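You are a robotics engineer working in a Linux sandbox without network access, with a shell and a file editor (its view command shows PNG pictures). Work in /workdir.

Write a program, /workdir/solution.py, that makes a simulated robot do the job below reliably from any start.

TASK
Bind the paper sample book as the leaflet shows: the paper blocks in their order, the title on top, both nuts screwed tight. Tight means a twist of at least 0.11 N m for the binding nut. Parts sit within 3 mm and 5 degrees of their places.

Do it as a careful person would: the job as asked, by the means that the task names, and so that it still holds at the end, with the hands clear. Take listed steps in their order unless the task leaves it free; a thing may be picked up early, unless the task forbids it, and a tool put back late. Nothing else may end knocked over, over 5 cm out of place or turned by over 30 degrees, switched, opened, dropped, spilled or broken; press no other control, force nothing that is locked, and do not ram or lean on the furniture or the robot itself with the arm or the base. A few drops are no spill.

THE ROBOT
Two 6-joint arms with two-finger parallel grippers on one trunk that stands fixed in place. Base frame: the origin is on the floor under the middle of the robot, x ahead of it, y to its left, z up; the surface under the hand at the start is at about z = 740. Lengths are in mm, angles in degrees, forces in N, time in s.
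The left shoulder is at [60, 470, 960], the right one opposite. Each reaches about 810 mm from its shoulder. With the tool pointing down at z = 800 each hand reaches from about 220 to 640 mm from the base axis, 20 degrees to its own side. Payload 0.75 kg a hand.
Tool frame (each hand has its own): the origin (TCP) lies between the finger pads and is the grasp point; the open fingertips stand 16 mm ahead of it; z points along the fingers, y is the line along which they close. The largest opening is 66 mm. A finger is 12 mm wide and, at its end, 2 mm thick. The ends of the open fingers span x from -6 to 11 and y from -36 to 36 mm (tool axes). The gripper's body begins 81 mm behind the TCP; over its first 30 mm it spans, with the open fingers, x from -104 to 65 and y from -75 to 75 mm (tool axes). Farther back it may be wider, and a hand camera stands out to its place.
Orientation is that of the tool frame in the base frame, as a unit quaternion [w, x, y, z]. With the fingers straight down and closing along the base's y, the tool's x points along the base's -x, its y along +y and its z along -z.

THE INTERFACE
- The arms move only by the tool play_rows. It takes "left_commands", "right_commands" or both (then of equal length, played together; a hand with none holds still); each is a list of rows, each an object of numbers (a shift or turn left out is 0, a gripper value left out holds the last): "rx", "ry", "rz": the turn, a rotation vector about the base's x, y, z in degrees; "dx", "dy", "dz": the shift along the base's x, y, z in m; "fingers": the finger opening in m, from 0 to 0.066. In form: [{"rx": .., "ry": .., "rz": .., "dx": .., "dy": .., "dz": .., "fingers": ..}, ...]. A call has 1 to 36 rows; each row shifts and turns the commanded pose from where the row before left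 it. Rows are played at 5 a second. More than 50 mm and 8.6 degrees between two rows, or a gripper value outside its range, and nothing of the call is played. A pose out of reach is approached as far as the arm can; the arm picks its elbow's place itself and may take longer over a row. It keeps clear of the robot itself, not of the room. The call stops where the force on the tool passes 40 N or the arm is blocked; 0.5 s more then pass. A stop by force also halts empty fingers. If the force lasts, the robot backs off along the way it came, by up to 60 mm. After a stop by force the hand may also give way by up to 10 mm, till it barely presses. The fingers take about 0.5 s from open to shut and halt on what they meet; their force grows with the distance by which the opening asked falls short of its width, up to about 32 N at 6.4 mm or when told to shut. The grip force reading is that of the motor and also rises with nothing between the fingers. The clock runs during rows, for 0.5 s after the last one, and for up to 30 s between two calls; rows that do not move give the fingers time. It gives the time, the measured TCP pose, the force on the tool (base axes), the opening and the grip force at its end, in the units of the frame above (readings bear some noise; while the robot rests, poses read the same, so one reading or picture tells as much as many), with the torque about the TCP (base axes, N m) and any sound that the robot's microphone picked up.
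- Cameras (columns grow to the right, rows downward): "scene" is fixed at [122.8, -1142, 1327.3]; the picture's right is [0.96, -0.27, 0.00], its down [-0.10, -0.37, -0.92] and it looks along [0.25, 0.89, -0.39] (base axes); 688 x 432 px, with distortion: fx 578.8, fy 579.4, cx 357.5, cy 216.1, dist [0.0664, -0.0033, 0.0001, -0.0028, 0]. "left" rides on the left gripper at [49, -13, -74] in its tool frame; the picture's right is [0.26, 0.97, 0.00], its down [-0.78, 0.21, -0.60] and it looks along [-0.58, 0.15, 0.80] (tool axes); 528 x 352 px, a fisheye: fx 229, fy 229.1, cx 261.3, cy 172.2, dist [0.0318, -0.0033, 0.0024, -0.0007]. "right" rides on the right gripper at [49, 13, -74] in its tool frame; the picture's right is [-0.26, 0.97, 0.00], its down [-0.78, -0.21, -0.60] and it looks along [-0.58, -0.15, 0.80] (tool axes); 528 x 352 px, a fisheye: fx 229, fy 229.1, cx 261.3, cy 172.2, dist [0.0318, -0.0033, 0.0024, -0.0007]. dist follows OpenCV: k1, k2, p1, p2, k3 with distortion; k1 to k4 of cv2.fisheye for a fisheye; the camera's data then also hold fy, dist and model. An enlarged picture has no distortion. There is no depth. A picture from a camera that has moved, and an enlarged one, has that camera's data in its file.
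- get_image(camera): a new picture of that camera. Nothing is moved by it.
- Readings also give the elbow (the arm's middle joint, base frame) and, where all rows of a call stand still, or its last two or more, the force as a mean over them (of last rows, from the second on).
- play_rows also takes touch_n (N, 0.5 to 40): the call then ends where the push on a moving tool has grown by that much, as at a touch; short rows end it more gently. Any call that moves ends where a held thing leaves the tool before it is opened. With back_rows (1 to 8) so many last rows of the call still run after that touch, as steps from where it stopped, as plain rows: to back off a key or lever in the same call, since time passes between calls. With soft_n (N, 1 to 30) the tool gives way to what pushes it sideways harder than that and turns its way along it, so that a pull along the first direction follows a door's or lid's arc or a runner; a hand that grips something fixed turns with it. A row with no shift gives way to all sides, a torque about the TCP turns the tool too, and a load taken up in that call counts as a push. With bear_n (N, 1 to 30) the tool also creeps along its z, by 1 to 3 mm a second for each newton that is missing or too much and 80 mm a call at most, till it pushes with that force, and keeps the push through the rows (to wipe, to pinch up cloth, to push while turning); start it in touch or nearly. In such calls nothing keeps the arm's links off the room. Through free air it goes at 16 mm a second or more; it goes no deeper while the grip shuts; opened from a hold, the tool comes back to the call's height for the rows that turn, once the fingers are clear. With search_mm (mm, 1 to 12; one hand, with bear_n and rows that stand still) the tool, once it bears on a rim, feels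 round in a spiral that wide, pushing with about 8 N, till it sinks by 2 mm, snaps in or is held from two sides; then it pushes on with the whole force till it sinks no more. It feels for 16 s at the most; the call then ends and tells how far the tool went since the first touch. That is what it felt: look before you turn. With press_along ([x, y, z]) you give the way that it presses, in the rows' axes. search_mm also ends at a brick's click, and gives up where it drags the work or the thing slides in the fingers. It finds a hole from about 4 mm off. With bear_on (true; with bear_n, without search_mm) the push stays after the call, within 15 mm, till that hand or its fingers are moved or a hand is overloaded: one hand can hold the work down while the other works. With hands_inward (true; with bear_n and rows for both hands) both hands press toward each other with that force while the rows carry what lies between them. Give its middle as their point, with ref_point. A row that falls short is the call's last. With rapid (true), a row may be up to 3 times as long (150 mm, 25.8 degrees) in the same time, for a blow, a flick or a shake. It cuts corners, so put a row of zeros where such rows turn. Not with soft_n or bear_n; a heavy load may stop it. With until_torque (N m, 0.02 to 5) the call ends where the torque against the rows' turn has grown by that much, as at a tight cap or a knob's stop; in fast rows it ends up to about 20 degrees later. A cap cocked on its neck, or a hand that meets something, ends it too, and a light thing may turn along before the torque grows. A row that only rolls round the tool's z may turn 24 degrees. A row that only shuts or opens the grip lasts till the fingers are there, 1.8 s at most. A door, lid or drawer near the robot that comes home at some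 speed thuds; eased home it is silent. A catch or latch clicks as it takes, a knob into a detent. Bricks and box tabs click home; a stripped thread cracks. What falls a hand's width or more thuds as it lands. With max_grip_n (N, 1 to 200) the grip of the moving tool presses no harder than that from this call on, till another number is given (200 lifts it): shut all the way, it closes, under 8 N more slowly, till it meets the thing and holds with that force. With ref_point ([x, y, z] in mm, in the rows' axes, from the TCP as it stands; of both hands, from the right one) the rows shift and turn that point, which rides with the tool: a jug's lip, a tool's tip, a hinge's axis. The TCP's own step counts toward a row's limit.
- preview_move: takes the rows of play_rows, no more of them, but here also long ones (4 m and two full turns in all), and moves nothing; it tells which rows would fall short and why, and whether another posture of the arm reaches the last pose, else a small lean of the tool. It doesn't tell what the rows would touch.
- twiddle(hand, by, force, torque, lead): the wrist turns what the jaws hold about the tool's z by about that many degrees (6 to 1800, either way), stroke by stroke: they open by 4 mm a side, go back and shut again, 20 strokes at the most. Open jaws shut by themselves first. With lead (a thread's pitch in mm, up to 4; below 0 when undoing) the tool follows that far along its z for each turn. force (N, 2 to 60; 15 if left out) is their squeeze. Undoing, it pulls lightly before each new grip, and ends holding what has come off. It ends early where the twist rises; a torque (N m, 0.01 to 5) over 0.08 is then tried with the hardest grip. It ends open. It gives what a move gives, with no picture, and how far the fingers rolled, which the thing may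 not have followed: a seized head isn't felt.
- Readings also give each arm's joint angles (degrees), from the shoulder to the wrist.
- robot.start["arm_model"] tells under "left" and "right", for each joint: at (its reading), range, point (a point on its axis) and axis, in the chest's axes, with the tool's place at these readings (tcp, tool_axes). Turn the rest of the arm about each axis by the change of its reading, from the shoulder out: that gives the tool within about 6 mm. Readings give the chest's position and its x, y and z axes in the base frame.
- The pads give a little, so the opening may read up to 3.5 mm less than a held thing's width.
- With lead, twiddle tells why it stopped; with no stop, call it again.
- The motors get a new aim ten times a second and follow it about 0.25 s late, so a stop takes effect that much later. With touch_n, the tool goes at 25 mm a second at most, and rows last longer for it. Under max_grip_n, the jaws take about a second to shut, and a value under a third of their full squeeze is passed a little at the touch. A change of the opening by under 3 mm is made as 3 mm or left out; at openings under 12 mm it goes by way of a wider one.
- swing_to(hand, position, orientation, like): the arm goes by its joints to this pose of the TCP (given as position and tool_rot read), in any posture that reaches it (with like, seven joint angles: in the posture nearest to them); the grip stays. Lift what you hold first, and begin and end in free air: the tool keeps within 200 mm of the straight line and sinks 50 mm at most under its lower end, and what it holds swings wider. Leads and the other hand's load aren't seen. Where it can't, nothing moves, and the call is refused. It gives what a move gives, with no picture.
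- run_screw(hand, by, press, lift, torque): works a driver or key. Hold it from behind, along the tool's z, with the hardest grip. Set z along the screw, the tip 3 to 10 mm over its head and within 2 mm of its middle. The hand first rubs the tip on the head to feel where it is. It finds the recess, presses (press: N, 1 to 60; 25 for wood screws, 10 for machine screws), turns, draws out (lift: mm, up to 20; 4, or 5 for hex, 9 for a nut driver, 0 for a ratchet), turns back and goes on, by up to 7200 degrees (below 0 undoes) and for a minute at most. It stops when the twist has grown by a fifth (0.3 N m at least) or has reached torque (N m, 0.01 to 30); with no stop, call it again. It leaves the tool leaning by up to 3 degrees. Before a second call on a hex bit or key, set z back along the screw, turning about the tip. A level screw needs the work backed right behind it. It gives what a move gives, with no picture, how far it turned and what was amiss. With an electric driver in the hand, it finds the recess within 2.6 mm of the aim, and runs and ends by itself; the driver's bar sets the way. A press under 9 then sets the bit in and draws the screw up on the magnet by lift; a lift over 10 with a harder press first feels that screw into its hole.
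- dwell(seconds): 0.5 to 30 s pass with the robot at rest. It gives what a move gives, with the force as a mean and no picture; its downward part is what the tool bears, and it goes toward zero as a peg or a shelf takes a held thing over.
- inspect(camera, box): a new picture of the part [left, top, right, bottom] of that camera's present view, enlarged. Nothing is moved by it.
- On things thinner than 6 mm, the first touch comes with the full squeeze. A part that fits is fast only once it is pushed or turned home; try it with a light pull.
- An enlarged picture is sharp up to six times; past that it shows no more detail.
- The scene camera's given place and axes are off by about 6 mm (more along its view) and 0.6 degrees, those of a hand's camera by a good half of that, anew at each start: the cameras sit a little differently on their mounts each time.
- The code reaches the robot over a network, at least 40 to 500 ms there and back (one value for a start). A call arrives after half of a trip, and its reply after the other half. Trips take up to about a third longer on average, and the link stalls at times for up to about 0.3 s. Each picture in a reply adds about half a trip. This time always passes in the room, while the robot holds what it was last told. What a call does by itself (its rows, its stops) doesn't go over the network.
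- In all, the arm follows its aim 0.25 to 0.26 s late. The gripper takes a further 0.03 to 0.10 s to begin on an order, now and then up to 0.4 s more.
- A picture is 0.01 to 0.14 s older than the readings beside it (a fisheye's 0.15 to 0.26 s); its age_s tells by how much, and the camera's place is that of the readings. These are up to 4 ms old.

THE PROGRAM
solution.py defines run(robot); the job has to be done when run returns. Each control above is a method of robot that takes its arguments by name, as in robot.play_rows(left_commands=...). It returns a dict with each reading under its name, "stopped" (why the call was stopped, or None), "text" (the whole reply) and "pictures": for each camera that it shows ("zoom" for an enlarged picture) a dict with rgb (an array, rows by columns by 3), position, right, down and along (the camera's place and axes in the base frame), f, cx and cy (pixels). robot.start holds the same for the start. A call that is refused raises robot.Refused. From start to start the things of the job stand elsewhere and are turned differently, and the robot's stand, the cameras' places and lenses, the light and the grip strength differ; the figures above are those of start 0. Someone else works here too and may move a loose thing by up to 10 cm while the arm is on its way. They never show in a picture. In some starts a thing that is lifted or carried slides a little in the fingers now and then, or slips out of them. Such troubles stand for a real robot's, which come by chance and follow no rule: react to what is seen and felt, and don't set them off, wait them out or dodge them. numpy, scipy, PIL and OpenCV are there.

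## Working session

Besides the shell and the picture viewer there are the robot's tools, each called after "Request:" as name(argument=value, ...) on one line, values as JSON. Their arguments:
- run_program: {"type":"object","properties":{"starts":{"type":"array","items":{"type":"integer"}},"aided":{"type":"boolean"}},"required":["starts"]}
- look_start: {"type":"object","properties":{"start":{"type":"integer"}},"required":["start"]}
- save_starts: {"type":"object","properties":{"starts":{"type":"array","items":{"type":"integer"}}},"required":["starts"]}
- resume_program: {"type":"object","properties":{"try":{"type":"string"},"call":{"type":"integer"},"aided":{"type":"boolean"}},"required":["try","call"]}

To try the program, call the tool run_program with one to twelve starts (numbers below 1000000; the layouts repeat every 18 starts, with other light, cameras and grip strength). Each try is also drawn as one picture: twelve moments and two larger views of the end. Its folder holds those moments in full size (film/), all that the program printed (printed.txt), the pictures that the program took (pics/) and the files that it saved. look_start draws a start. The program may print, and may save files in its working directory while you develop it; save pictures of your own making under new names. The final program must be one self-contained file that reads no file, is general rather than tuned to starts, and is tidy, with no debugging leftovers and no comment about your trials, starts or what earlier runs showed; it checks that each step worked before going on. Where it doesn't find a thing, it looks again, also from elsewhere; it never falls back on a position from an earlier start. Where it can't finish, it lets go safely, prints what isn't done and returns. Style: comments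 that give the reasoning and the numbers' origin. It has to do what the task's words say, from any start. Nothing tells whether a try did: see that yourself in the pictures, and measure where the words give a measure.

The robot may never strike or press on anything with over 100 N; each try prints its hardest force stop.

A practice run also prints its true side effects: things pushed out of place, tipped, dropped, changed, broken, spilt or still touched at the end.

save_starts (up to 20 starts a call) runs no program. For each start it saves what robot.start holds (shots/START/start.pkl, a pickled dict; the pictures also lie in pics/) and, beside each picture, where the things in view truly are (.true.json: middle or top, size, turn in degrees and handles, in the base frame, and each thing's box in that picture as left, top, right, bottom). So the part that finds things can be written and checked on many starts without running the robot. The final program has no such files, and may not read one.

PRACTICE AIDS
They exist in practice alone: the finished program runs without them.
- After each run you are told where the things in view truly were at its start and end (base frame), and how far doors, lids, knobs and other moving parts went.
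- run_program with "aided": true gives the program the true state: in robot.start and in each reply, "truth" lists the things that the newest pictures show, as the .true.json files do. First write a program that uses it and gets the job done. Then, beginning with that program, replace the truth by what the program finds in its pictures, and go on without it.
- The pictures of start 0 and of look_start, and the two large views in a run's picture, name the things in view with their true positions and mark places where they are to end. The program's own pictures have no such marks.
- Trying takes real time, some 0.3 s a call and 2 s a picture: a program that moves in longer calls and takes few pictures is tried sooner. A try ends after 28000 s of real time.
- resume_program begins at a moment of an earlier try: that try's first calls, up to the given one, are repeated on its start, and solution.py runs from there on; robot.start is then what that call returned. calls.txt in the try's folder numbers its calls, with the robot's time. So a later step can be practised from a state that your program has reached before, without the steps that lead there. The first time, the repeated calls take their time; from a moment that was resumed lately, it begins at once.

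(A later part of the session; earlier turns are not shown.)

```bash
cd /workdir && cat src/f_bind.py
```

```text
# ---------------------------------------------------------------- the layers

BOOK_YAW = -90.     # as the layers lie, holes away from the robot
EASY_STRETCH = 545.  # beyond this the arm is so straight that its height wavers by millimetres


def pinch(lean=0.):
    """The tool's pose about the middle of the fingertips' edge, its wrist leaned toward -x."""
    return turn(y=-lean) @ DOWN @ shift(-PAD_X, 0, -TIP_Z)


def inward(arm):
    """The turn from a part's frame, as it lies on the book, to one whose x points away from this arm."""
    return turn(z=90 - 90 * arm.sign)


def both_tips(fit):
    return fit.share > .85 and min(fit.matched[fit.outline[:, 0] * side > 0].sum() for side in (-1, 1)) >= 8


class Binder(Bench):
    """Threads the layers onto the posts."""

    def choose_site(self):
        """The free place on the table that both arms reach best. It lies between the loose parts,
        for there the table is sure to go on."""
        corners = np.vstack([carry(part.pose, part.corners())[:, :2] for part in self.layers])
        self.survey(self.busy, corners[:, 0].min() - 10, corners[:, 1].mean() / 2)
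        cells = np.stack(np.meshgrid(np.arange(150., 700, 5), np.arange(-300., 300, 5), TABLE), -1)[:, :, 0]
        bare = [COLOUR[name] for name in ('table', 'shaded table', 'white', 'room')]
        free = np.any([np.isin(view.sample(view.colours, view.pixels(cells), cv2.INTER_NEAREST), bare)
                       for arm, view in self.surveys], 0)
        free |= (abs(carry(inv(self.book.pose), cells)[..., :2]) < self.book.half + 25).all(2)
        free = ndimage.binary_closing(free, np.ones((2, 2)))
        hull = cv2.convexHull(corners.astype(np.float32))
        room = ndimage.binary_erosion(free, np.ones((33, 19)))      # the book, and some 18 mm all round
        places = [p for p in cells[room] if cv2.pointPolygonTest(hull, p[:2].tolist(), False) > 0]
        if not places:
            raise Trouble('there is no room for the book between the boards')
        best = min(places, key=lambda p: max(np.linalg.norm(p - arm.shoulder) for arm in self.arms))
        self.site = lying(*best, BOOK_YAW)

    def locate(self, thing, arm):
        """Measures the thing from where the hand is; if it has gone, looks for it and returns False."""
        before, level = thing.pose, 1 if thing is self.book else 12
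        if not self.sight(arm, thing, level):
            self.find(thing, len(self.surveys), level)
            return False
        return (abs(difference(thing.pose, before)) < (20, 20, 8, 5, 5, 10)).all()

    def plan_carry(self):
        """A grip on a post, and the way along which it brings the book nearest to the site."""
        book, start = self.book, self.book.pose
        lift = 0 if book.layers else 30         # with paper on it, it is too heavy for one post, and slides
        holes = [hole for hole, nut in zip(HOLES, book.nuts) if nut is None]
        swing = wrap(BOOK_YAW - yaw_of(start))
        for share, lean in product((1, .5, 0), (0, 12, 24, 36)):
            count = int(abs(share * swing) // 30) + 2
            way = [lying(*start[:2, 3] + t * (self.site - start)[:2, 3], start[2, 3] + lift, yaw_of(start) + t * share * swing)
                   for t in np.linspace(0, 1, count)]
            plans = []
            for arm, hole, yaw in product(self.arms, holes, range(0, 360, 30)):
                grip = shift(*hole, max(POST_TOP - 24, book.top + 2 + lean / 12)) @ turn(z=yaw) @ pinch(lean)
                stretch = max(arm.stretch(T @ grip) for T in way)
                poses = [T @ grip for T in (start, shift(z=65) @ start, *way)]
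                if stretch < REACH - 15 and arm.can_reach(*poses):
                    joints = [arm.joints_for(T) for T in poses]
                    if abs(np.diff(joints, axis=0)).max() < 90:
                        plans.append((stretch + abs(np.array(joints)[:, 5]).max() / 2, arm, grip, way))
            if plans:
                return min(plans, key=lambda plan: plan[0])[1:]
        raise Trouble('the back cover is out of reach')

    def place_book(self, tolerance=(30, 30, 15)):
        """Brings the back cover to the site, for neither arm reaches far past the middle."""
        book = self.book
        for _ in range(10):
            if (abs(difference(self.site, book.pose)[[0, 1, 5]]) < tolerance).all():
                return
            arm = self.plan_carry()[0]
            self.go(arm, self.overlook(arm, carry(book.pose, (0, 0, 20)), 220))
            if not self.locate(book, arm):
                continue
            planned, grip, way = self.plan_carry()
            if planned is not arm:
                continue
            self.go(arm, shift(z=45) @ book.pose @ grip)
            arm.fingers(36)
            arm.move(shift(z=20) @ book.pose @ grip, 10)
            arm.move(book.pose @ grip, 10)
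            with suppress(Slipped):
                if arm.close_on(book, 2 * POST_RADIUS):
                    for T in way:
                        arm.move(T @ inv(arm.held), 20)
                    book.pose = lying(*way[-1][:2, 3], book.pose[2, 3], yaw_of(way[-1]))
                    if not book.layers:
                        self.set_down(arm, book.pose)
            self.withdraw(arm, 36, 50)
            self.go(arm, self.overlook(arm, carry(book.pose, (0, 0, 20)), 220))
            self.locate(book, arm)
        raise Trouble('the back cover cannot be brought within reach of both arms')

    @staticmethod
    def set_down(arm, place, beyond=3):
        """Lowers the load onto its place; the command goes a little farther, to be sure it rests."""
        arm.move(shift(z=10) @ place @ inv(arm.held), 8)
        arm.move(shift(z=-beyond) @ place @ inv(arm.held), 5)
        arm.load.pose = place

    def withdraw(self, arm, opening, height):
        arm.let_go(opening)
        arm.move(self.leaned(arm, shift(z=height) @ arm.tool()), 15)
        if opening < OPEN:
            arm.fingers(OPEN)

    def plan_grip(self, part):
        """The arm, and its pose in the part's frame: across the part's width, the camera toward the
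        other arm. To spare reach the hand leans toward its own side, and if need be toward the robot."""
        sink = max(.5, 6.5 - part.thickness)     # how far the fingertips stand below the part's underside
        over_posts = shift(z=POST_TOP) @ self.book.pose
        choices = [(lean, 0, 0) for lean in range(0, 26, 5)] + [(25, 15, 0), (25, 15, 3), (28, 30, 5), (32, 35, 6), (32, 45, 9)]
        for arm in sorted(self.arms, key=lambda arm: np.linalg.norm(arm.shoulder - part.pose[:3, 3])):
            for lean, along, roll in choices:
                grip = shift(z=-sink) @ turn(x=roll) @ inward(arm) @ shift(x=-along) @ pinch(lean)
                easy = arm.stretch(over_posts @ grip) < EASY_STRETCH or lean >= 25
                if (easy and arm.stretch(part.pose @ grip) < REACH - 8
                        and arm.can_reach(over_posts @ grip, part.pose @ grip, shift(z=45) @ part.pose @ grip)):
                    return arm, grip
        raise Trouble(f'the {part.name} is out of reach')

    @staticmethod
    def take(arm, part, grip):
        """Goes down round the part from just above it and shuts the fingers. Tells whether they hold it."""
        for height in (28, 14, 0):
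            arm.move(shift(z=height) @ part.pose @ grip, 8)
        print('  pick miss', difference(part.pose @ grip, arm.tool()))
        return arm.close_on(part, 2 * part.half[1])

    def pick(self, part):
        for aside in (0, 0, 0, 12, -12, 24, -24):      # a rib or a neighbour may be in a finger's way
            arm, grip = self.plan_grip(part)
            grip = shift(x=aside) @ grip
            self.go(arm, shift(z=45) @ part.pose @ grip)
            if not self.locate(part, arm) or not arm.can_reach(part.pose @ grip):
                continue
            if self.take(arm, part, grip):
                return arm, grip
            self.withdraw(arm, OPEN, 45)
        raise Trouble(f'the {part.name} cannot be picked up')

    @staticmethod
    def measure_load(arm, view):
        """Finds how the part lies in the fingers now. Tells whether it could."""
        part, expected = arm.load, arm.tool() @ arm.held
        for slides in ([(0, 0)], product((0, -12, 12), (0, -12, 12))):
            fit = max((Fit(view, expected @ shift(x=x) @ turn(y=pitch), part.outline, (6, 3, 4, 5, 8, 3), 4)
                       for x, pitch in slides), key=lambda fit: fit.matched.sum())
            if fit.share > .8:
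                print('  held change', to_vector(inv(expected) @ fit.pose), 'share %.2f' % fit.share)
                arm.held = inv(arm.tool()) @ fit.pose
                view.hide(fit.pose, part.corners() * 1.03)
                return True
        print('  load not made out', fit.share)

    def aim_at_posts(self, arm):
        """Holds the part beside the posts' tips, so that one picture shows both. Tells whether it did."""
        book, part = self.book, arm.load
        for along, back in ((26, 19.5), (26, 22), (32, 17), (32, 25)):
            beside = book.pose @ shift(along * arm.sign, -back, POST_TOP + 13) @ inv(arm.held)
            self.go(arm, self.leaned(arm, beside, most=10), TABLE + POST_TOP + 12)
            view = arm.look(np.vstack([carry(arm.tool() @ arm.held, part.corners() * 1.1), carry(book.pose, book.corners())]),
                            at_load=True)
            if not self.measure_load(arm, view):
                continue
            for x, y in product((0, -7, 7), repeat=2):      # a try that failed may have pushed the book
                rough = Fit(view, book.pose @ shift(x, y), book.outline, (5, 5, 2, .5, .5, 4), 4)
                fit = Fit(view, rough.pose, book.tips, (2, 2, 2, .3, .3, 2), 1.5)
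                if both_tips(fit):
                    print('  tips', to_vector(inv(book.pose) @ fit.pose), 'share %.2f %.2f vis %.2f' % (rough.share, fit.share, fit.visible.mean()))
                    book.pose = fit.pose
                    return True
            print('  no tips')

    def slide_down(self, arm):
        """Lowers the part along the posts. Returns how far below their tips it has got."""
        depth = arm.lower(self.book.pose @ shift(z=POST_TOP), arm.held, .6, POST_TOP - self.book.top - .5)
        print('  lower %.1f short' % (POST_TOP - self.book.top - depth), ' '.join('%.0f/%.1f' % t[:2] + 'S' * int(t[3]) for t in arm.trace), 'push %.1f' % arm.trace[-1][2])
        return depth

    def thread(self, arm):
        """Threads the part in the hand onto the posts and down to the stack. Tells whether it has."""
        arm.move(self.leaned(arm, shift(z=20) @ arm.tool()), 8)
        for _ in range(8):
            if not self.aim_at_posts(arm):
                break
            arm.move(self.book.pose @ shift(z=POST_TOP + 7) @ inv(arm.held), 10)
            if self.slide_down(arm) > 5:       # more than the fingers and the arm give when it rests on the tips
                arm.load.pose = arm.tool() @ arm.held
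                return True
            arm.move(shift(z=14) @ arm.tool(), 8)

    def view_book(self, arm):
        """Brings the camera over the book, whose length then runs down the picture."""
        self.go(arm, self.overlook(arm, carry(self.book.pose, (0, 0, self.book.top)), 195,
                                   yaw_of(self.book.pose @ inward(arm)), slant=.3))

    def check_book(self, arm):
        """Each arm has its own small errors, so it measures the book for itself."""
        for _ in range(4):
            if self.book.seen_by is arm:
                return
            self.view_book(arm)
            if not self.locate(self.book, arm):
                self.book.seen_by = None
            self.place_book()
        raise Trouble('the book cannot be measured')

    def gap_below(self, arm, part):
        """How far above the stack the part is, if both posts go through it; else None."""
        book = self.book
        if np.linalg.norm(part.pose[:2, 3] - book.pose[:2, 3]) > 60:
            return None
        self.view_book(arm)
        view = arm.look(carry(book.pose, book.corners() * (1.25, 1.5, 1)))
        part.on_book = True
        for part.floor in (TABLE + book.top, TABLE + (book.top + POST_TOP) / 2):
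            layer = next(filter(None, (part.measure(view, blob, 12) for blob in part.spot(view)[:2])), None)
            if layer:
                break
        part.on_book, part.floor = False, RISER
        if not layer:
            return None
        part.pose = layer.pose
        T = part.pose @ turn(z=180 * (abs(wrap(yaw_of(part.pose) - yaw_of(book.pose))) > 90))
        x, y, z = carry(T, (*HOLES.mean(0), 0))
        foot = min(POST_TOP - 5, z - book.pose[2, 3] + part.thickness)
        posts = Fit(view, lying(x, y, book.pose[2, 3], yaw_of(T)) @ shift(*-HOLES.mean(0)),
                    lambda eye: book.tips(eye, foot), (1, 1, 3, .3, .3, 1), 2)
        if both_tips(posts):
            book.pose, book.seen_by = posts.pose, arm
        holes = carry(inv(book.pose) @ T, np.c_[HOLES, (0, 0)])
        print('  gaps', holes[:, 2] - book.top, 'off', (holes[:, :2] - HOLES).ravel(), 'shares %.2f %.2f' % (layer.share, posts.share), to_vector(posts.pose), 'tilt %.1f' % tilt_of(T))
        if abs(holes[:, :2] - HOLES).max() < 7 and holes[:, 2].max() < POST_TOP - 2:
            part.pose = T
            return holes[:, 2].max() - book.top

    def add_layer(self, part):
        book = self.book
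        self.check_book(self.plan_grip(part)[0])
        for _ in range(8):
            arm, grip = self.pick(part)
            lost = False
            with suppress(Slipped):
                lost = not self.thread(arm)
                if lost:        # back to where it lay, to have a free view of the book
                    self.go(arm, shift(z=25) @ part.pose @ inv(arm.held))
                    self.set_down(arm, part.pose)
            for _ in range(5):
                self.withdraw(arm, OPEN, max(20, TRAVEL - arm.tool()[2, 3] + TIP_Z))
                gap = self.gap_below(arm, part)
                if gap is None:
                    break
                if gap < 3.5:       # seated ones read within 2 mm, jammed ones over 5
                    return book.add(part)
                self.go(arm, shift(z=45) @ part.pose @ grip)
                with suppress(Slipped):
                    if self.take(arm, part, grip):
                        self.slide_down(arm)
            else:
                break
            if lost:
                book.seen_by = None
                self.check_book(arm)
            self.find(part, len(self.surveys), 12)
        raise Trouble(f'the {part.name} is not down on the stack')
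```

```bash
cd /workdir && cat src/g_nuts.py src/h_run.py drv_full.py dbg.py
```

```text
# ---------------------------------------------------------------- the nuts

# A nut in the tool frame: by the axis that the hand rolls about (the pads begin just behind it),
# its underside a little ahead of the fingertips.
NUT_HELD = shift(1.3, 0, TIP_Z - 3.7) @ DOWN
NUT_WIDTH, NUT_OPENING = 20., 34.
MOST_LEAN = 30          # beyond this the gripper's body comes down to the height of the boards
LOW_TRAVEL = TABLE + POST_TOP + 12
STROKE = (45., 165.)    # the last joint's angles between which the hand keeps clear of the other one
TIGHT = .11             # N m
SNUG = .045             # twice the twist of a nut that runs free


def post_of(arm):
    return int(arm.sign > 0)


class Fastener(Binder):
    """Screws the nuts on. Each arm does the post on its own side while the other holds the book."""

    def choose_shelves(self):
        """For each arm a clear place to put a nut down: on its board, between the two nearest parts."""
        self.shelves = {}
        for arm in self.arms:
            places = sorted((part.pose[:2, 3] for part in self.layers), key=lambda p: np.linalg.norm(p - arm.shoulder[:2]))
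            self.shelves[arm] = (*np.mean(places[:2], 0), BOARD)

    def find_nut(self, nut, since=0):
        known = len(self.surveys)

        def recognise(view):
            places = [blob.centre for blob in nut.spot(view)]
            if len(self.surveys) > known and view is self.surveys[-1][1]:       # the hand is there now
                for place in places:
                    nut.pose = shift(*place, BOARD + nut.top)
                    if self.sight(self.busy, nut):
                        return nut.pose, []
            return None, places
        nut.on_book, nut.floor = False, BOARD
        nut.pose = self.search(nut, recognise, since)

    def nut_on_book(self, arm, nut):
        """Looks for the nut on top of the book. Returns its place in the book's frame, or None."""
        book = self.book
        self.view_book(arm)
        view = arm.look(carry(book.pose, book.corners() * (1.15, 1.3, 1)))
        nut.on_book, nut.floor = True, book.pose[2, 3] + book.top
        for fit in filter(None, (nut.measure(view, blob) for blob in nut.spot(view))):
            place = carry(inv(book.pose), fit.pose[:3, 3])
            done = [np.linalg.norm(place[:2] - hole) < 12 for hole, height in zip(HOLES, book.nuts) if height]
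            print('  on book', place, '%.2f' % fit.share)
            if place[2] > book.top - 5 and not any(done):
                nut.pose = fit.pose
                return place

    @staticmethod
    def nut_grips(arm, nut):
        """The poses at which this arm can take the nut across its rim, as nearly along its bore as may be."""
        flat, grips = tilt_of(nut.pose) < 1, []
        facing = np.degrees(np.arctan2(nut.pose[1, 2], nut.pose[0, 2]))
        for yaw, lean in product(facing + np.arange(0, 360, 30), range(-MOST_LEAN, MOST_LEAN + 1, 5)):
            grip = lying(*nut.pose[:3, 3], yaw) @ turn(y=-lean) @ inv(NUT_HELD)
            if lean or not flat:    # in the middle of the pads, their lower corner off the ground
                grip = shift(z=flat * 4 * np.sin(np.radians(abs(lean)))) @ grip @ shift(x=NUT_HELD[0, 3] - PAD_X)
            if arm.stretch(grip) < REACH - 8 and arm.can_reach(grip, grip @ shift(z=-40)):
                crosswise = abs(grip[:3, 1] @ nut.pose[:3, 2])      # such a grip has to twist it straight
                grips.append((tilt_of(inv(nut.pose) @ grip) + 200 * crosswise, grip))
        least = min((askew for askew, grip in grips), default=0)
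        return sorted((grip for askew, grip in grips if askew < least + 3), key=lambda grip: abs(arm.joints_for(grip)[5]))

    def pick_nut(self, arm, nut, attempt):
        """Each attempt comes at it with the hand turned another way. Tells whether it holds the nut."""
        grips, before = self.nut_grips(arm, nut), nut.pose
        grip = grips[3 * attempt % len(grips)]
        self.go(arm, grip @ shift(z=-40))
        arm.fingers(NUT_OPENING + 4)
        if not self.sight(arm, nut) or tilt_of(inv(before) @ nut.pose) > 15 or not self.nut_grips(arm, nut):
            return False
        print('  nut', nut.pose[:3, 3], nut.pose[:3, 2], 'moved', nut.pose[:3, 3] - before[:3, 3])
        grip = min(self.nut_grips(arm, nut), key=lambda other: abs(difference(other, grip)[3:]).sum())
        for height in (24, 12, 0):
            arm.move(grip @ shift(z=-height), 8)
        print('  nut miss', difference(grip, arm.tool()), 'lean %.0f' % tilt_of(grip))
        if arm.tool()[2, 3] - grip[2, 3] < 4.5 and arm.close_on(nut, NUT_WIDTH):
            arm.move(self.leaned(arm, shift(z=15) @ arm.tool()), 8)
            return True
        self.withdraw(arm, NUT_OPENING + 4, 30)

    def lay_flat(self, arm, place):
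        """Puts the nut down there, as nearly flat as the hand can; the rest of the way it tips by itself."""
        held, plans = arm.held, []
        for yaw, lean in product(range(0, 360, 30), range(-MOST_LEAN - 5, MOST_LEAN + 1, 5)):
            T = lying(*place, yaw) @ turn(y=-lean) @ DOWN @ shift(*-held[:3, 3])
            tilt = np.radians(tilt_of(T @ held))
            T = shift(z=5 * np.cos(tilt) + 9.5 * np.sin(tilt)) @ T      # its lowest edge is on the ground
            if arm.stretch(T) < REACH - 15 and arm.can_reach(T, self.leaned(arm, shift(z=30) @ T)):
                plans.append((np.degrees(tilt) + abs(lean) / 10 + abs(arm.joints_for(T) - arm.q)[5] / 50, T))
        if not plans:
            raise Trouble('there is no place to put the nut down')
        T = min(plans, key=lambda plan: plan[0])[1]
        print('  lay tilt %.0f lean %.0f' % (tilt_of(T @ held), tilt_of(T)))
        self.go(arm, self.leaned(arm, shift(z=30) @ T), LOW_TRAVEL)
        self.set_down(arm, T @ held, 1)
        self.withdraw(arm, NUT_OPENING + 4, 30)

    def aim_nut(self, arm):
        """Holds the nut beside its post, so that one picture shows both. Tells whether it did."""
        book, nut, hole = self.book, arm.load, HOLES[post_of(arm)]
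        for back in (18, 24):
            tip = book.pose @ shift(*hole, POST_TOP) @ inward(arm)
            self.go(arm, lying(*tip[:3, 3], yaw_of(tip)) @ shift(-back, 0, 12) @ inv(NUT_HELD), LOW_TRAVEL - 6)
            around = carry(tip, [(x, y, -10) for x, y in product((-25, 25), repeat=2)])
            view = arm.look(np.vstack([carry(arm.tool() @ arm.held, nut.corners()), around]), at_load=True)
            fit = max((Fit(view, arm.tool() @ shift(x, 0, z) @ arm.held, nut.outline, (3, 3, 3, 8, 8, .1), 2.5)
                       for x, z in product((0, -3, 3), (0, 4))), key=lambda fit: fit.share + fit.clarity)
            print('  held', carry(inv(arm.tool()), fit.pose[:3, 3]), 'tilt %.1f share %.2f %.2f' % (tilt_of(inv(arm.tool()) @ fit.pose), fit.share, fit.clarity))
            if fit.share < .8:
                continue
            arm.held = inv(arm.tool()) @ fit.pose
            view.hide(fit.pose, nut.corners())
            for x, y in product((0, -7, 7), repeat=2):
                rough = Fit(view, book.pose @ shift(x, y), book.outline, (5, 5, 2, .5, .5, 4), 4)
                post = Fit(view, rough.pose @ shift(*hole), lambda eye: post_outline(eye, (0, 0), book.top),
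                           (1, 1, .3, .2, .2, .1), 1.2)
                if rough.share > .75 and post.share > .8 and post.visible.mean() > .7:
                    print('  rough', to_vector(inv(book.pose) @ rough.pose), '%.2f' % rough.share, 'post', to_vector(inv(rough.pose @ shift(*hole)) @ post.pose)[:3], '%.2f' % post.share)
                    book.pose = post.pose @ shift(*-hole)
                    return True
            print('  no post')

    def set_nut_on(self, arm):
        """Slips the nut over its post's tip and lets go. Tells whether it has."""
        for _ in range(6):
            if not self.aim_nut(arm) or tilt_of(inv(arm.held)) > 15:
                return False
            mouth = arm.held @ shift(z=-arm.load.top)
            gate = lying(*carry(self.book.pose, (*HOLES[post_of(arm)], POST_TOP)), yaw_of(arm.tool() @ mouth))
            arm.move(shift(z=7) @ gate @ inv(mouth), 10)
            depth = arm.lower(gate, mouth, .5, 7)
            print('  nut depth %.1f' % depth, ' '.join('%.0f/%.1f' % t[:2] for t in arm.trace), 'push %.1f' % arm.trace[-1][2])
            if depth > 2.8:     # it slides on by 4.6 mm before the thread begins
                arm.relax()
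                self.withdraw(arm, NUT_OPENING, 30)
                return True
            arm.move(shift(z=14) @ arm.tool(), 8)

    def bring_nut(self, arm, nut):
        """Gets the nut onto this arm's post. One that it cannot take upright is first laid flat near by."""
        book, post = self.book, post_of(arm)
        for attempt in range(12):
            self.check_book(arm)
            taker = arm if self.nut_grips(arm, nut) else arm.other
            if not self.nut_grips(taker, nut):
                raise Trouble('a nut is out of reach')
            near_book = False
            try:
                if not self.pick_nut(taker, nut, attempt):
                    near_book = nut.on_book
                elif taker is not arm:      # both arms reach the table just beyond the book
                    self.lay_flat(taker, (*carry(book.pose, (0, 75, 0))[:2], TABLE))
                elif tilt_of(arm.held) > 3:
                    self.lay_flat(arm, self.shelves[arm])
                elif self.set_nut_on(arm):
                    near_book = True
                else:
                    self.lay_flat(arm, self.shelves[arm])
                    book.seen_by = None
            except Slipped as slip:
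                print(' ', slip)
                near_book = True
            place = self.nut_on_book(arm, nut) if near_book else None
            if place is None:
                self.find_nut(nut, len(self.surveys))
            elif np.linalg.norm(place[:2] - HOLES[post]) < 7 and tilt_of(nut.pose) < 1:
                book.nuts[post] = place[2]
                return
        raise Trouble('a nut cannot be set on its post')

    def hold_book(self, arm):
        """Grips the book across its width at this arm's end, the hand leaned out of the other's way.
        Unheld, it would turn with the nut from about 0.06 N m on."""
        book = self.book
        for _ in range(4):
            book.seen_by = None
            self.check_book(arm)
            grip = book.pose @ shift(z=book.top - 11) @ inward(arm) @ shift(x=-46) @ pinch(42)
            self.go(arm, shift(z=45) @ grip)
            for height in (28, 17, 0):
                arm.move(shift(z=height) @ grip, 8)
            print('  hold', difference(grip, arm.tool())[:3])
            if arm.tool()[2, 3] - grip[2, 3] < 5:
                arm.fingers(0)
                if abs(arm.opening - 2 * book.half[1]) < 5:
                    return
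            self.withdraw(arm, OPEN, 45)
        raise Trouble('the book cannot be held')

    def reach_round(self, arm, nut, start):
        """Sees to it that the open fingers stand round the nut, their tips just off the cover."""
        for _ in range(6):
            if not self.sight(arm, nut, 0) and not self.sight(arm, nut, 0, 45):
                raise Trouble('the nut is not to be seen on its post')
            seat = np.r_[nut.pose[:2, 3], min(nut.pose[2, 3], nut.floor + nut.top)]
            miss = carry(inv(arm.tool() @ NUT_HELD), seat)
            print('  round', nut.pose[:3, 3] - (0, 0, nut.floor + nut.top), 'miss', miss)
            if arm.anchored and (abs(miss) < (2.5, 3, 2.2)).all():
                return
            goal = lying(*seat, yaw_of(arm.tool(np.r_[arm.q[:5], start]))) @ inv(NUT_HELD)
            if not arm.anchored:
                arm.move(self.leaned(arm, shift(z=40) @ arm.tool()), 15)
                arm.anchor()
            arm.move(shift(z=max(14, arm.tool()[2, 3] - goal[2, 3] - 8)) @ goal, 10)
            arm.move(shift(z=9) @ goal, 10)
            arm.lower(shift(z=4) @ goal, np.eye(4), .8, 3)
            arm.relax()
        raise Trouble('the fingers cannot be set round the nut')

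    @staticmethod
    def stroke(arm, start, end, gently):
        """One turn of the wrist and back; a gentle one goes in four parts, and ends early at a tight
        nut. Returns the twist that it met last, or None if it lost the nut."""
        def twist():
            return arm.reply[arm.side + '_wrist_torque'][2]
        way, opening = np.sign(end - start), 0
        for mark in np.linspace(start, end, 5)[1 if gently else 4:]:
            stopped, twists, opening = arm.roll(mark - 12 * way, opening), [twist()], None
            if gently or twists[0] > SNUG - .01:        # a reading scatters by 0.018 N m, so five are taken
                for angle in mark - way * np.array([9, 6, 3, 0]):
                    stopped = stopped or arm.roll(angle)
                    twists.append(twist())
            print(' %.3f/%d' % (np.mean(twists), len(twists)), end='')
            if stopped or np.mean(twists) >= TIGHT:
                break
        holds = abs(arm.opening - NUT_WIDTH) < 3
        print(' g%.0f,' % arm.reply[arm.side + '_gripper_force'] if gently else ',', end='')
        arm.fingers(NUT_OPENING) if stopped else arm.roll(start, NUT_OPENING)
        return np.mean(twists) if holds and not stopped else None

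    def tighten(self, arm, nut):
        """Screws the nut down. Only the last joint moves, so the nut keeps to its axis by itself.

        The twist grows to about 0.09 N m over the last half turn. Then the nut stops dead and the
        pads slide on it, at 0.12 to 0.19 N m by the strength of the grip. That rolls it out of
        them, so the last strokes are short, and the fingers are set anew for each.
        """
        start, end = STROKE[::-arm.sign]
        yaw = yaw_of(self.book.pose @ inward(arm))
        self.hold_book(arm.other)
        self.travel(arm, lying(*nut.pose[:3, 3], yaw) @ shift(z=28) @ inv(NUT_HELD))
        arm.roll(start, NUT_OPENING)
        twist, snug, proofs = None, 0, 0
        for count in range(50):     # the thread takes some 22 strokes
            if twist is None or twist > SNUG or snug or count % 6 == 0:
                self.reach_round(arm, nut, start)
                seated = nut.pose[2, 3] < nut.floor + nut.top + 2.5
                snug = snug + 1 if seated and (snug or (twist or 0) > SNUG) else 0
            twist = self.stroke(arm, start, end, snug)
            proven = bool(seated and twist is not None and twist >= TIGHT)
            proofs += proven
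            if proven and proofs >= 3 or snug > 12:
                break
        print('\n  proofs', proofs)
        for each in (arm, arm.other):
            self.withdraw(each, min(OPEN, each.opening + 10), 45)
            self.park(each)
        self.busy = None
        self.book.nuts[post_of(arm)], self.book.seen_by = self.book.top + nut.top, None
        if not proofs:
            raise Trouble(f'the {arm.side} nut has not shown a twist of {TIGHT} N m')

    def add_nut(self):
        nut = Nut()
        self.find_nut(nut)
        arm = min((arm for arm in self.arms if self.book.nuts[post_of(arm)] is None),
                  key=lambda arm: np.linalg.norm(arm.shoulder - nut.pose[:3, 3]))
        self.check_book(arm)
        if arm.stretch(self.book.pose @ shift(*HOLES[post_of(arm)], POST_TOP + 12) @ inv(NUT_HELD)) > REACH - 10:
            self.place_book((6, 6, 6))
        self.bring_nut(arm, nut)
        self.tighten(arm, nut)


# ---------------------------------------------------------------- the job

class Job(Fastener):
    def prepare(self):
        for arm in self.arms:
            arm.anchor()
            self.park(arm)
        for part in self.layers + [self.book]:
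            self.find(part)
        for arm in self.arms:
            self.calibrate(arm)
        self.choose_site()
        self.choose_shelves()
        self.place_book()

    def steps(self):
        return [('laying the back cover ready', self.prepare),
                *[(f'threading the {part.name}', partial(self.add_layer, part)) for part in self.layers],
                ('screwing on the first nut', self.add_nut), ('screwing on the second nut', self.add_nut)]

    def clear_hands(self):
        """Puts back what a hand still holds, lets go and takes both hands away."""
        for arm in sorted(self.arms, key=lambda arm: arm is not self.busy):
            with suppress(Trouble, self.robot.Refused):
                if arm.load:
                    self.travel(arm, shift(z=25) @ arm.load.pose @ inv(arm.held))
                    self.set_down(arm, arm.load.pose)
            with suppress(Trouble, self.robot.Refused):
                if arm.opening < OPEN - 5 or arm.load:
                    self.withdraw(arm, min(OPEN, arm.opening + 12), 45)
            with suppress(Trouble, self.robot.Refused):
                self.park(arm)


def run(robot):
    job = Job(robot)
    steps = job.steps()
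    try:
        while steps:
            steps[0][1]()
            steps.pop(0)
        print('The book is bound.')
    except (Trouble, robot.Refused) as trouble:
        print(f'Stopped: {trouble}. Not done: {", ".join(name for name, step in steps)}.')
    job.clear_hands()
import sys,traceback,io,time; sys.path.insert(0,'/workdir')
from dbg import *
RETIGHT=True
def run(robot):
  out=sys.stdout; sys.stdout=open('out.txt','w',buffering=1); t0=time.time(); robot=Count(robot); end='OK'
  b=Job(robot)
  try:
    for k,(name,step) in enumerate(b.steps()):
        TAG[0]='nut%d'%(k-7) if k>6 else name.split()[2]; print('==',name,calls(),'pic',len(LOG)); step(); save(b,'s%d'%k)
        if k==7: first=b.arms[0] if b.book.nuts[1] else b.arms[1]
    print('V1',verdict(robot))
    if RETIGHT:
        TAG[0]='re'; nut=Nut(); b.check_book(first); b.book.nuts[post_of(first)]=None
        print('re',first.side,b.nut_on_book(first,nut)); b.book.nuts[post_of(first)]=51; b.tighten(first,nut)
  except Exception as e: traceback.print_exc(file=sys.stdout); end='FAIL %s: %r'%(name,e)
  try:
    b.clear_hands(); print('V2',verdict(robot))
  except Exception as e: traceback.print_exc(file=sys.stdout)
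  print('END',end,calls(),'real %.0f'%(time.time()-t0)); dump(); sys.stdout=out; print(end)
import pickle,sys,importlib
sys.path.insert(0,'/workdir')
import book; importlib.reload(book)
from book import *
np.set_printoptions(precision=2,suppress=True,linewidth=200)
LOG=[]
_look=Arm.look
def look(self,*a,**k):
    v=_look(self,*a,**k)
    LOG.append(dict(side=self.side,q=v.q,pic=v.picture,opening=self.opening,camera=v.camera,mount=self.mount,tag=TAG[0],t=self.reply['t'])); return v
TAG=['']
Arm.look=look
PLAY=[]
_play=Arm.play
def play(self,c,*a,**k):
    q0=self.q.copy(); r=_play(self,c,*a,**k)
    PLAY.append(dict(side=self.side,q0=q0,q=self.q.copy(),qc=c[-1].copy() if len(c) else None,n=len(c),tag=TAG[0],stopped=r,F=self.reply[self.side+'_wrist_force'],M=self.reply[self.side+'_wrist_torque'],t=self.reply['t'])); return r
Arm.play=play
def save(b,name):
    rs=(b.robot,b.surveys); b.robot=None; sv=[(a,v.picture if hasattr(v,'picture') else a.lens,v.q,66) for a,v in b.surveys]; b.surveys=sv
    for a in b.arms: a.robot=None
    ex={k:b.__dict__.pop(k) for k in('mount_fit','sightings') if k in b.__dict__}
    pickle.dump(b,open(name+'.pkl','wb'))
    b.robot,b.surveys=rs
    for a in b.arms: a.robot=b.robot
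def load(robot,path):
    b=pickle.load(open(path,'rb')); b.robot=robot; sv=b.surveys; b.surveys=[]
    for a in b.arms: a.robot=robot
    for a,p,q,o in sv:
        v=View(p,a.tool(q)@a.mount,a.mount,o); v.q=q; v.picture=p; b.surveys.append((a,v))
    return b
def dump(**k): pickle.dump(dict(log=LOG,play=PLAY,**k),open('log.pkl','wb'))
N=[0]
class Count:
    def __init__(s,r): s.r=r; s.start=r.start; s.Refused=r.Refused
    def __getattr__(s,k):
        f=getattr(s.r,k)
        def g(*a,**kw):
            N[0]+=1; out=f(*a,**kw)
            if out.get('stopped'): print('   [stopped %d %s: %s]'%(N[0],k,out['stopped']))
            ex=[l for l in out['text'].split('\n') if k in('play_rows','dwell','swing_to') and 'joints allow' not in l and not l.startswith(('t:','left_','right_','chest','stopped'))]
            if ex: print('   [%d %s]'%(N[0],ex))
            return out
        return g
def calls(): return 'call %d'%N[0]
def verdict(robot):
    """compact truth check (aided runs only)"""
    r=robot.get_image(camera='scene'); T=r.get('truth')
    if not T: return 'unaided'
    B=[t for t in T if t['name']=='back cover']
    if not B: return 'no back cover'
    key='yaw'
    F=inv(lying(*B[0]['centre'][:2],740,B[0][key])); out=[]
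    for t in T:
        if any(w in t['name'] for w in('block','front','nut')):
            p=carry(F,t['centre']); out.append('%s %.0f,%.0f,%.1f/%.0f'%(t['name'][:3],*p,wrap(t[key]-B[0][key])))
    return '; '.join(out)
```

```bash
cd /workdir && ls runs | tail -20; for n in 10 17; do echo "=== $n"; cat runs/041_start$n/printed.txt | cut -c1-400 | head -30; cat runs/041_start$n/out.txt | cut -c1-330; done
```

```text
030_start1
031_start1
032_start1
033_start1
034_start1
035_start1
036_start1
037_start1
038_start1
039_start10
039_start13
039_start17
039_start2
039_start6
039_start9
040_start1
041_start10
041_start11
041_start15
041_start17
=== 10
OK
== laying the back cover ready call 0 pic 0
== threading the blue block call 69 pic 28
  pick miss [-0.1  -0.44 -0.05  0.17 -0.26 -0.16]
  held change [-0.52  1.84  0.19 -0.31  0.15 -0.01] share 0.99
  tips [-0.11  0.48  0.34  0.08  0.04  0.03] share 0.94 0.96 vis 0.76
  lower 1.4 short 6/2.0 6/1.0 6/0.9 6/0.9 5/0.6 6/0.6 6/0.5 5/0.5 1/0.9 2/0.7 1/1.0 1/1.1 0/0.4 0/0.4 -3/1.7 -5/1.5 -9/0.8 -11/0.3 -13/0.4 -13/2.8S -13/5.2S -17/4.6 -25/3.4 -29/2.7 -33/2.8 -35/0.8 -39/0.6 -44/2.1 -48/2.9 -50/0.1 -51/0.2 -51/0.3 -52/0.3 -52/0.2 -52/0.4 -52/0.7 push 8.1
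  gaps [0.53 0.48] off [-0.19  0.23 -0.19  0.39] shares 0.95 0.93 [376.98  -4.87 738.12   0.04  -0.01 -91.34] tilt 0.0
== threading the green block call 123 pic 32
  pick miss [ 1.36  0.59  0.51 -0.15 -0.38  0.26]
  held change [ 0.27  0.16 -0.03 -0.07  0.01  0.18] share 0.98
  tips [ 0.17  0.19 -1.44 -0.    0.12 -0.07] share 0.95 0.95 vis 0.84
  lower 2.0 short 6/2.0 5/0.3 5/0.6 5/0.8 4/0.6 4/0.5 2/0.5 -2/1.7 -2/1.4 -2/0.8 -8/2.7 -9/1.0 -15/2.6 -18/1.4 -23/1.8 -28/3.5 -32/2.9 -32/0.4 -39/4.4 -42/1.3 -43/0.3 -42/0.1 -43/0.1 -43/0.2 -43/0.1 -43/0.3 -43/0.3 push 9.5
   [165 ["left hand out of reach, approached as far as the arm can: row 1 (row 1: the arm can't take that pose from this posture; short by 0.0 mm and 3.0 degrees)"]]
  gaps [0.3 0.1] off [0.34 0.25 0.34 0.22] shares 0.95 0.94 [370.11   1.02 739.87  -0.01   0.01 -90.31] tilt 0.2
== threading the yellow block call 170 pic 36
  pick miss [0.64 1.   0.1  0.04 0.04 0.13]
  held change [ 0.91 -1.21  0.26  0.1  -0.11 -0.09] share 1.00
  tips [ 0.    0.44 -0.45  0.31  0.07 -0.15] share 0.92 0.98 vis 1.00
  lower 1.3 short 8/2.7 8/0.4 7/1.0 7/1.0 6/0.3 6/0.7 5/0.6 3/0.3 -0/1.4 -4/1.9 -5/1.8 -6/0.7 -10/1.2 -12/1.2 -13/2.5S -13/5.5S -17/3.8 -22/2.6 -28/3.6 -32/3.3 -34/1.6 -35/0.3 -35/0.6 -35/0.7 -36/0.9 -36/0.8 -36/0.8 push 9.0
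  gaps [1.02 0.32] off [0.29 0.25 0.29 0.28] shares 0.95 0.91 [368.77   1.15 739.68  -0.02  -0.03 -90.37] tilt 0.6
== threading the pink block call 212 pic 39
  pick miss [-1.75 -0.3  -1.63 -0.03 -0.18  0.05]
  held change [-1.79  2.61  1.1   0.29  0.25 -0.17] share 1.00
  tips [ 0.27  0.07 -0.83 -0.04 -0.01 -0.02] share 0.95 0.95 vis 0.68
  lower 0.9 short 6/2.0 6/0.6 6/1.0 6/1.0 6/1.3 6/1.1 6/0.9 6/0.7 6/0.7 6/0.6 6/0.4 6/1.1 5/1.5 5/1.3 5/1.2 5/1.2 4/1.0 4/0.9 3/1.5 3/0.7 3/0.5 3/0.4 -1/0.4 -1/0.3 -3/0.5 -7/2.0 -12/2.5 -15/2.3 -17/0.7 -24/2.4 -24/0.3 -28/0.3 -28/0.4 -28/0.4 -28/0.4 -28/0.3 -28/0.3 -28/0.3 -28/0.4 push 8.9
  gaps [0.32 0.06] off [ 0.51 -0.53  0.51 -0.35] shares 0.93 0.88 [374.38  -3.38 738.54  -0.05   0.03 -90.85] tilt 0.3
== threading the white block call 271 pic 43
  pick miss [-0.15  1.12 -0.    0.31  0.    0.14]
  held change [ 0.95 -0.14 -0.09  0.38  0.1   0.05] share 1.00
  tips [ 0.13  0.58 -0.5  -0.12 -0.1  -0.2 ] share 0.97 0.95 vis 1.00
  lower 0.6 short 7/3.2 7/1.6 7/0.4 7/0.8 7/0.4 7/0.8 6/0.4 3/0.6 3/0.3 2/0.8 1/0.6 0/0.5 -4/2.8 -7/0.7 -13/1.9 -15/0.8 -19/0.9 -19/0.8 -20/0.5 -20/0.4 -20/0.4 -20/0.4 -20/0.3 -21/0.3 -21/0.3 push 8.6
  gaps [0.65 0.87] off [-0.78  0.87 -0.78  0.91] shares 0.95 0.74 [370.06   1.55 741.15   0.05  -0.   -89.86] tilt 0.1
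== threading the front cover call 314 pic 47
  pick miss [ 0.7  -0.17  0.76 -0.01 -0.11  0.  ]
  held change [-0.69 -1.12  1.21 -3.32 -0.44 -0.31] share 0.98
  tips [-0.05  0.59 -0.82  0.06  0.04 -0.27] share 0.93 0.92 vis 1.00
  lower 0.4 short 7/2.2 8/0.5 8/0.5 5/0.3 4/0.3 -0/1.0 -1/0.8 -3/0.6 -4/0.2 -10/1.5 -12/0.9 -13/0.2 push -0.4
  gaps [-0.21 -1.04] off [-0.16 -0.24 -0.15  0.2 ] shares 0.97 0.98 [375.13  -2.98 738.49   0.05   0.03 -90.92] tilt 0.5
== screwing on the first nut call 345 pic 51
  nut [418.14 181.89 749.09] [-0.04 -0.59  0.81] moved [-7.69  5.67  0.5 ]
  nut miss [ 0.95  2.68 -0.95  0.28  0.16  0.44] lean 30
  lay tilt 1 lean 5
  nut [446.77 320.63 753.36] [0. 0. 1.] moved [-1.61 -0.23  1.24]
  nut miss [-1.58  0.32  0.27  0.11  0.52 -0.  ] lean 0
  held [ 2.66  0.21 12.01] tilt 3.1 share 1.00 0.98
  rough [-0.37  0.71 -0.16  0.28 -0.01  0.13] 1.00 post [ 0.03 -0.02  0.03] 1.00
  nut depth 4.9 6/2.3 6/0.7 6/0.4 6/1.0 6/0.4 5/1.3 5/1.1 4/0.8 4/0.9 4/0.5 4/0.5 1/0.4 1/0.7 1/0.6 -1/1.3 -5/1.9 -5/1.2 -5/0.4 -5/0.3 -5/0.2 -5/0.2 push 8.8
  on book [-40.17  19.05  56.73] 0.91
  hold [-0.77  0.1  -0.57]
  round [389.9   42.04   6.79] miss [  4.91  -2.1  -28.95]
  round [389.59  42.67   6.41] miss [ 0.41 -0.64 -1.02]
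 -0.020/1, 0.010/1, 0.028/5, -0.040/1, 0.000/1, -0.010/1,  round [390.21  44.83   4.2 ] miss [-2.08 -0.84 -1.43]
 0.022/5, 0.000/1, 0.010/1, 0.030/1, 0.030/5, 0.010/1,  round [391.    44.17   2.25] miss [-1.26 -0.32 -1.74]
 0.010/1, 0.030/5, 0.030/1, 0.030/1, 0.010/1, 0.010/1,  round [391.25  43.9    0.76] miss [-0.06  0.01 -1.57]
 0.010/1, 0.050/5,  round [392.74  43.05   0.33] miss [ 0.72  1.12 -1.26]
 0.054/5 0.072/5 0.080/5 0.078/5 g33,  round [391.71  43.56   0.42] miss [-0.02 -0.54 -0.65]
 0.100/5 0.110/5 g33,  round [392.07  43.44   0.26] miss [ 0.61 -0.37 -0.94]
 0.166/5 g33,  round [391.96  43.7   -0.2 ] miss [-0.41 -0.27 -1.37]
 0.204/5 g33,
  proofs 3
== screwing on the second nut call 557 pic 70
  nut [ 511.79 -163.35  749.64] [0.04 0.62 0.79] moved [ 0.05 -0.36 -0.56]
  nut miss [ 0.57 -0.02  1.54  0.07 -0.14 -0.11] lean 10
  lay tilt 3 lean 25
  nut [ 448.94 -299.46  753.04] [0. 0. 1.] moved [ 0.46 -0.62  1.68]
  nut miss [-1.4  -0.48 -0.41  0.01  0.09  0.44] lean 0
  held [ 1.75 -0.11 12.93] tilt 1.5 share 1.01 1.00
  rough [-1.13  0.51  0.92  0.04 -0.01 -0.13] 0.92 post [-0.11  0.07 -0.01] 0.93
  nut depth 5.4 6/3.0 5/1.9 5/1.0 5/1.0 5/0.2 5/0.2 5/0.2 2/0.7 1/1.3 1/0.5 1/0.5 1/0.3 -0/0.7 -3/1.0 -5/1.4 -5/0.9 -5/0.8 -5/0.7 -5/0.6 push 8.4
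  on book [39.16 17.74 57.43] 0.98
  hold [-1.01  1.93 -0.78]
  round [396.19 -41.39   5.34] miss [ -4.7    0.37 -27.51]
  round [396.56 -41.76   5.68] miss [-0.38  1.18 -3.58]
  round [397.14 -41.92   5.53] miss [-2.51  0.9  -0.72]
  round [397.46 -42.33   6.04] miss [-0.59  1.27 -0.35]
 0.030/1, -0.030/1, -0.010/1, -0.010/1, 0.020/5, -0.010/1,  round [400.93 -39.69   3.79] miss [-1.72  0.55 -2.66]
  round [400.78 -39.84   4.18] miss [ 0.23 -0.14 -0.49]
 0.014/5, 0.030/1, -0.030/1, 0.014/5, 0.010/1, 0.030/5,  round [402.55 -39.66   2.07] miss [-1.64  0.2  -1.82]
 0.000/1, 0.032/5, 0.020/1, 0.020/1, 0.018/5, -0.010/1,  round [402.59 -39.44   0.23] miss [-1.2   0.2  -2.04]
 0.012/5, 0.048/5,  round [402.87 -39.45  -0.27] miss [-1.06  0.92 -3.11]
  round [402.81 -39.82  -0.73] miss [-0.67  0.39 -1.91]
 0.056/5 0.068/5 0.072/5 0.056/5 g33,  round [404.23 -39.04  -1.1 ] miss [-2.17  0.21 -2.3 ]
  round [403.46 -39.14  -0.01] miss [-0.04  1.49 -0.69]
 0.088/5 0.208/5 g32,  round [404.69 -38.4   -0.76] miss [-0.2   1.35 -1.13]
 0.178/5 g33,  round [404.5  -38.45  -1.06] miss [ 0.39  0.57 -1.17]
 0.184/5 g33,
  proofs 3
V1 blu 0,0,7.0/0; gre 0,0,15.0/0; yel 0,0,23.0/0; pin 0,0,31.0/0; whi 0,0,39.0/0; fro 0,0,44.0/0; bin -40,19,51.0/65; bin 40,18,51.0/31
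  on book [-40.23  16.84  52.48] 0.88
re left [-40.23  16.84  52.48]
  hold [-2.31 -2.58 -2.55]
  round [402.28  47.15  -0.36] miss [ -0.62   1.63 -25.19]
  round [402.72  47.52  -0.07] miss [ 1.49 -0.76  1.25]
 0.196/5,  round [400.31  50.08  -0.23] miss [-1.5  -3.31  1.13]
  round [401.29  49.68   0.09] miss [ 3.08 -0.81  0.77]
  round [401.66  49.27  -0.24] miss [ 2.26 -1.23  0.38]
 0.180/5 g33,  round [402.76  49.12  -0.32] miss [ 2.67 -2.56 -0.98]
  round [402.92  48.75  -0.41] miss [ 2.79 -0.82  0.32]
  round [402.96  48.7   -0.33] miss [ 0.79 -1.55 -1.1 ]
 0.184/5 g32,
  proofs 3
V2 blu 1,0,7.0/0; gre 1,0,15.0/0; yel 1,0,23.0/0; pin 1,0,31.0/0; whi 0,0,39.0/0; fro 0,0,44.0/1; bin -40,18,51.0/64; bin 40,18,51.0/31
END OK call 948 real 2715
=== 17
FAIL threading the blue block: Trouble('the book cannot be measured')
== laying the back cover ready call 0 pic 0
== threading the blue block call 80 pic 35
Traceback (most recent call last):
  File "solution.py", line 9, in run
    TAG[0]='nut%d'%(k-7) if k>6 else name.split()[2]; print('==',name,calls(),'pic',len(LOG)); step(); save(b,'s%d'%k)
                                                                                               ~~~~^^
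  File "/workdir/book.py", line 1145, in add_layer
    self.check_book(self.plan_grip(part)[0])
    ~~~~~~~~~~~~~~~^^^^^^^^^^^^^^^^^^^^^^^^^
  File "/workdir/book.py", line 1112, in check_book
    raise Trouble('the book cannot be measured')
book.Trouble: the book cannot be measured
V2 blu 240,104,20.0/-13; gre -355,118,20.0/-11; yel -321,305,20.0/-14; pin 219,11,20.0/-14; whi -338,212,20.0/-10; fro 260,197,17.0/-16; bin -377,50,10.0/-90; bin 158,186,13.0/105
END FAIL threading the blue block: Trouble('the book cannot be measured') call 107 real 237
```

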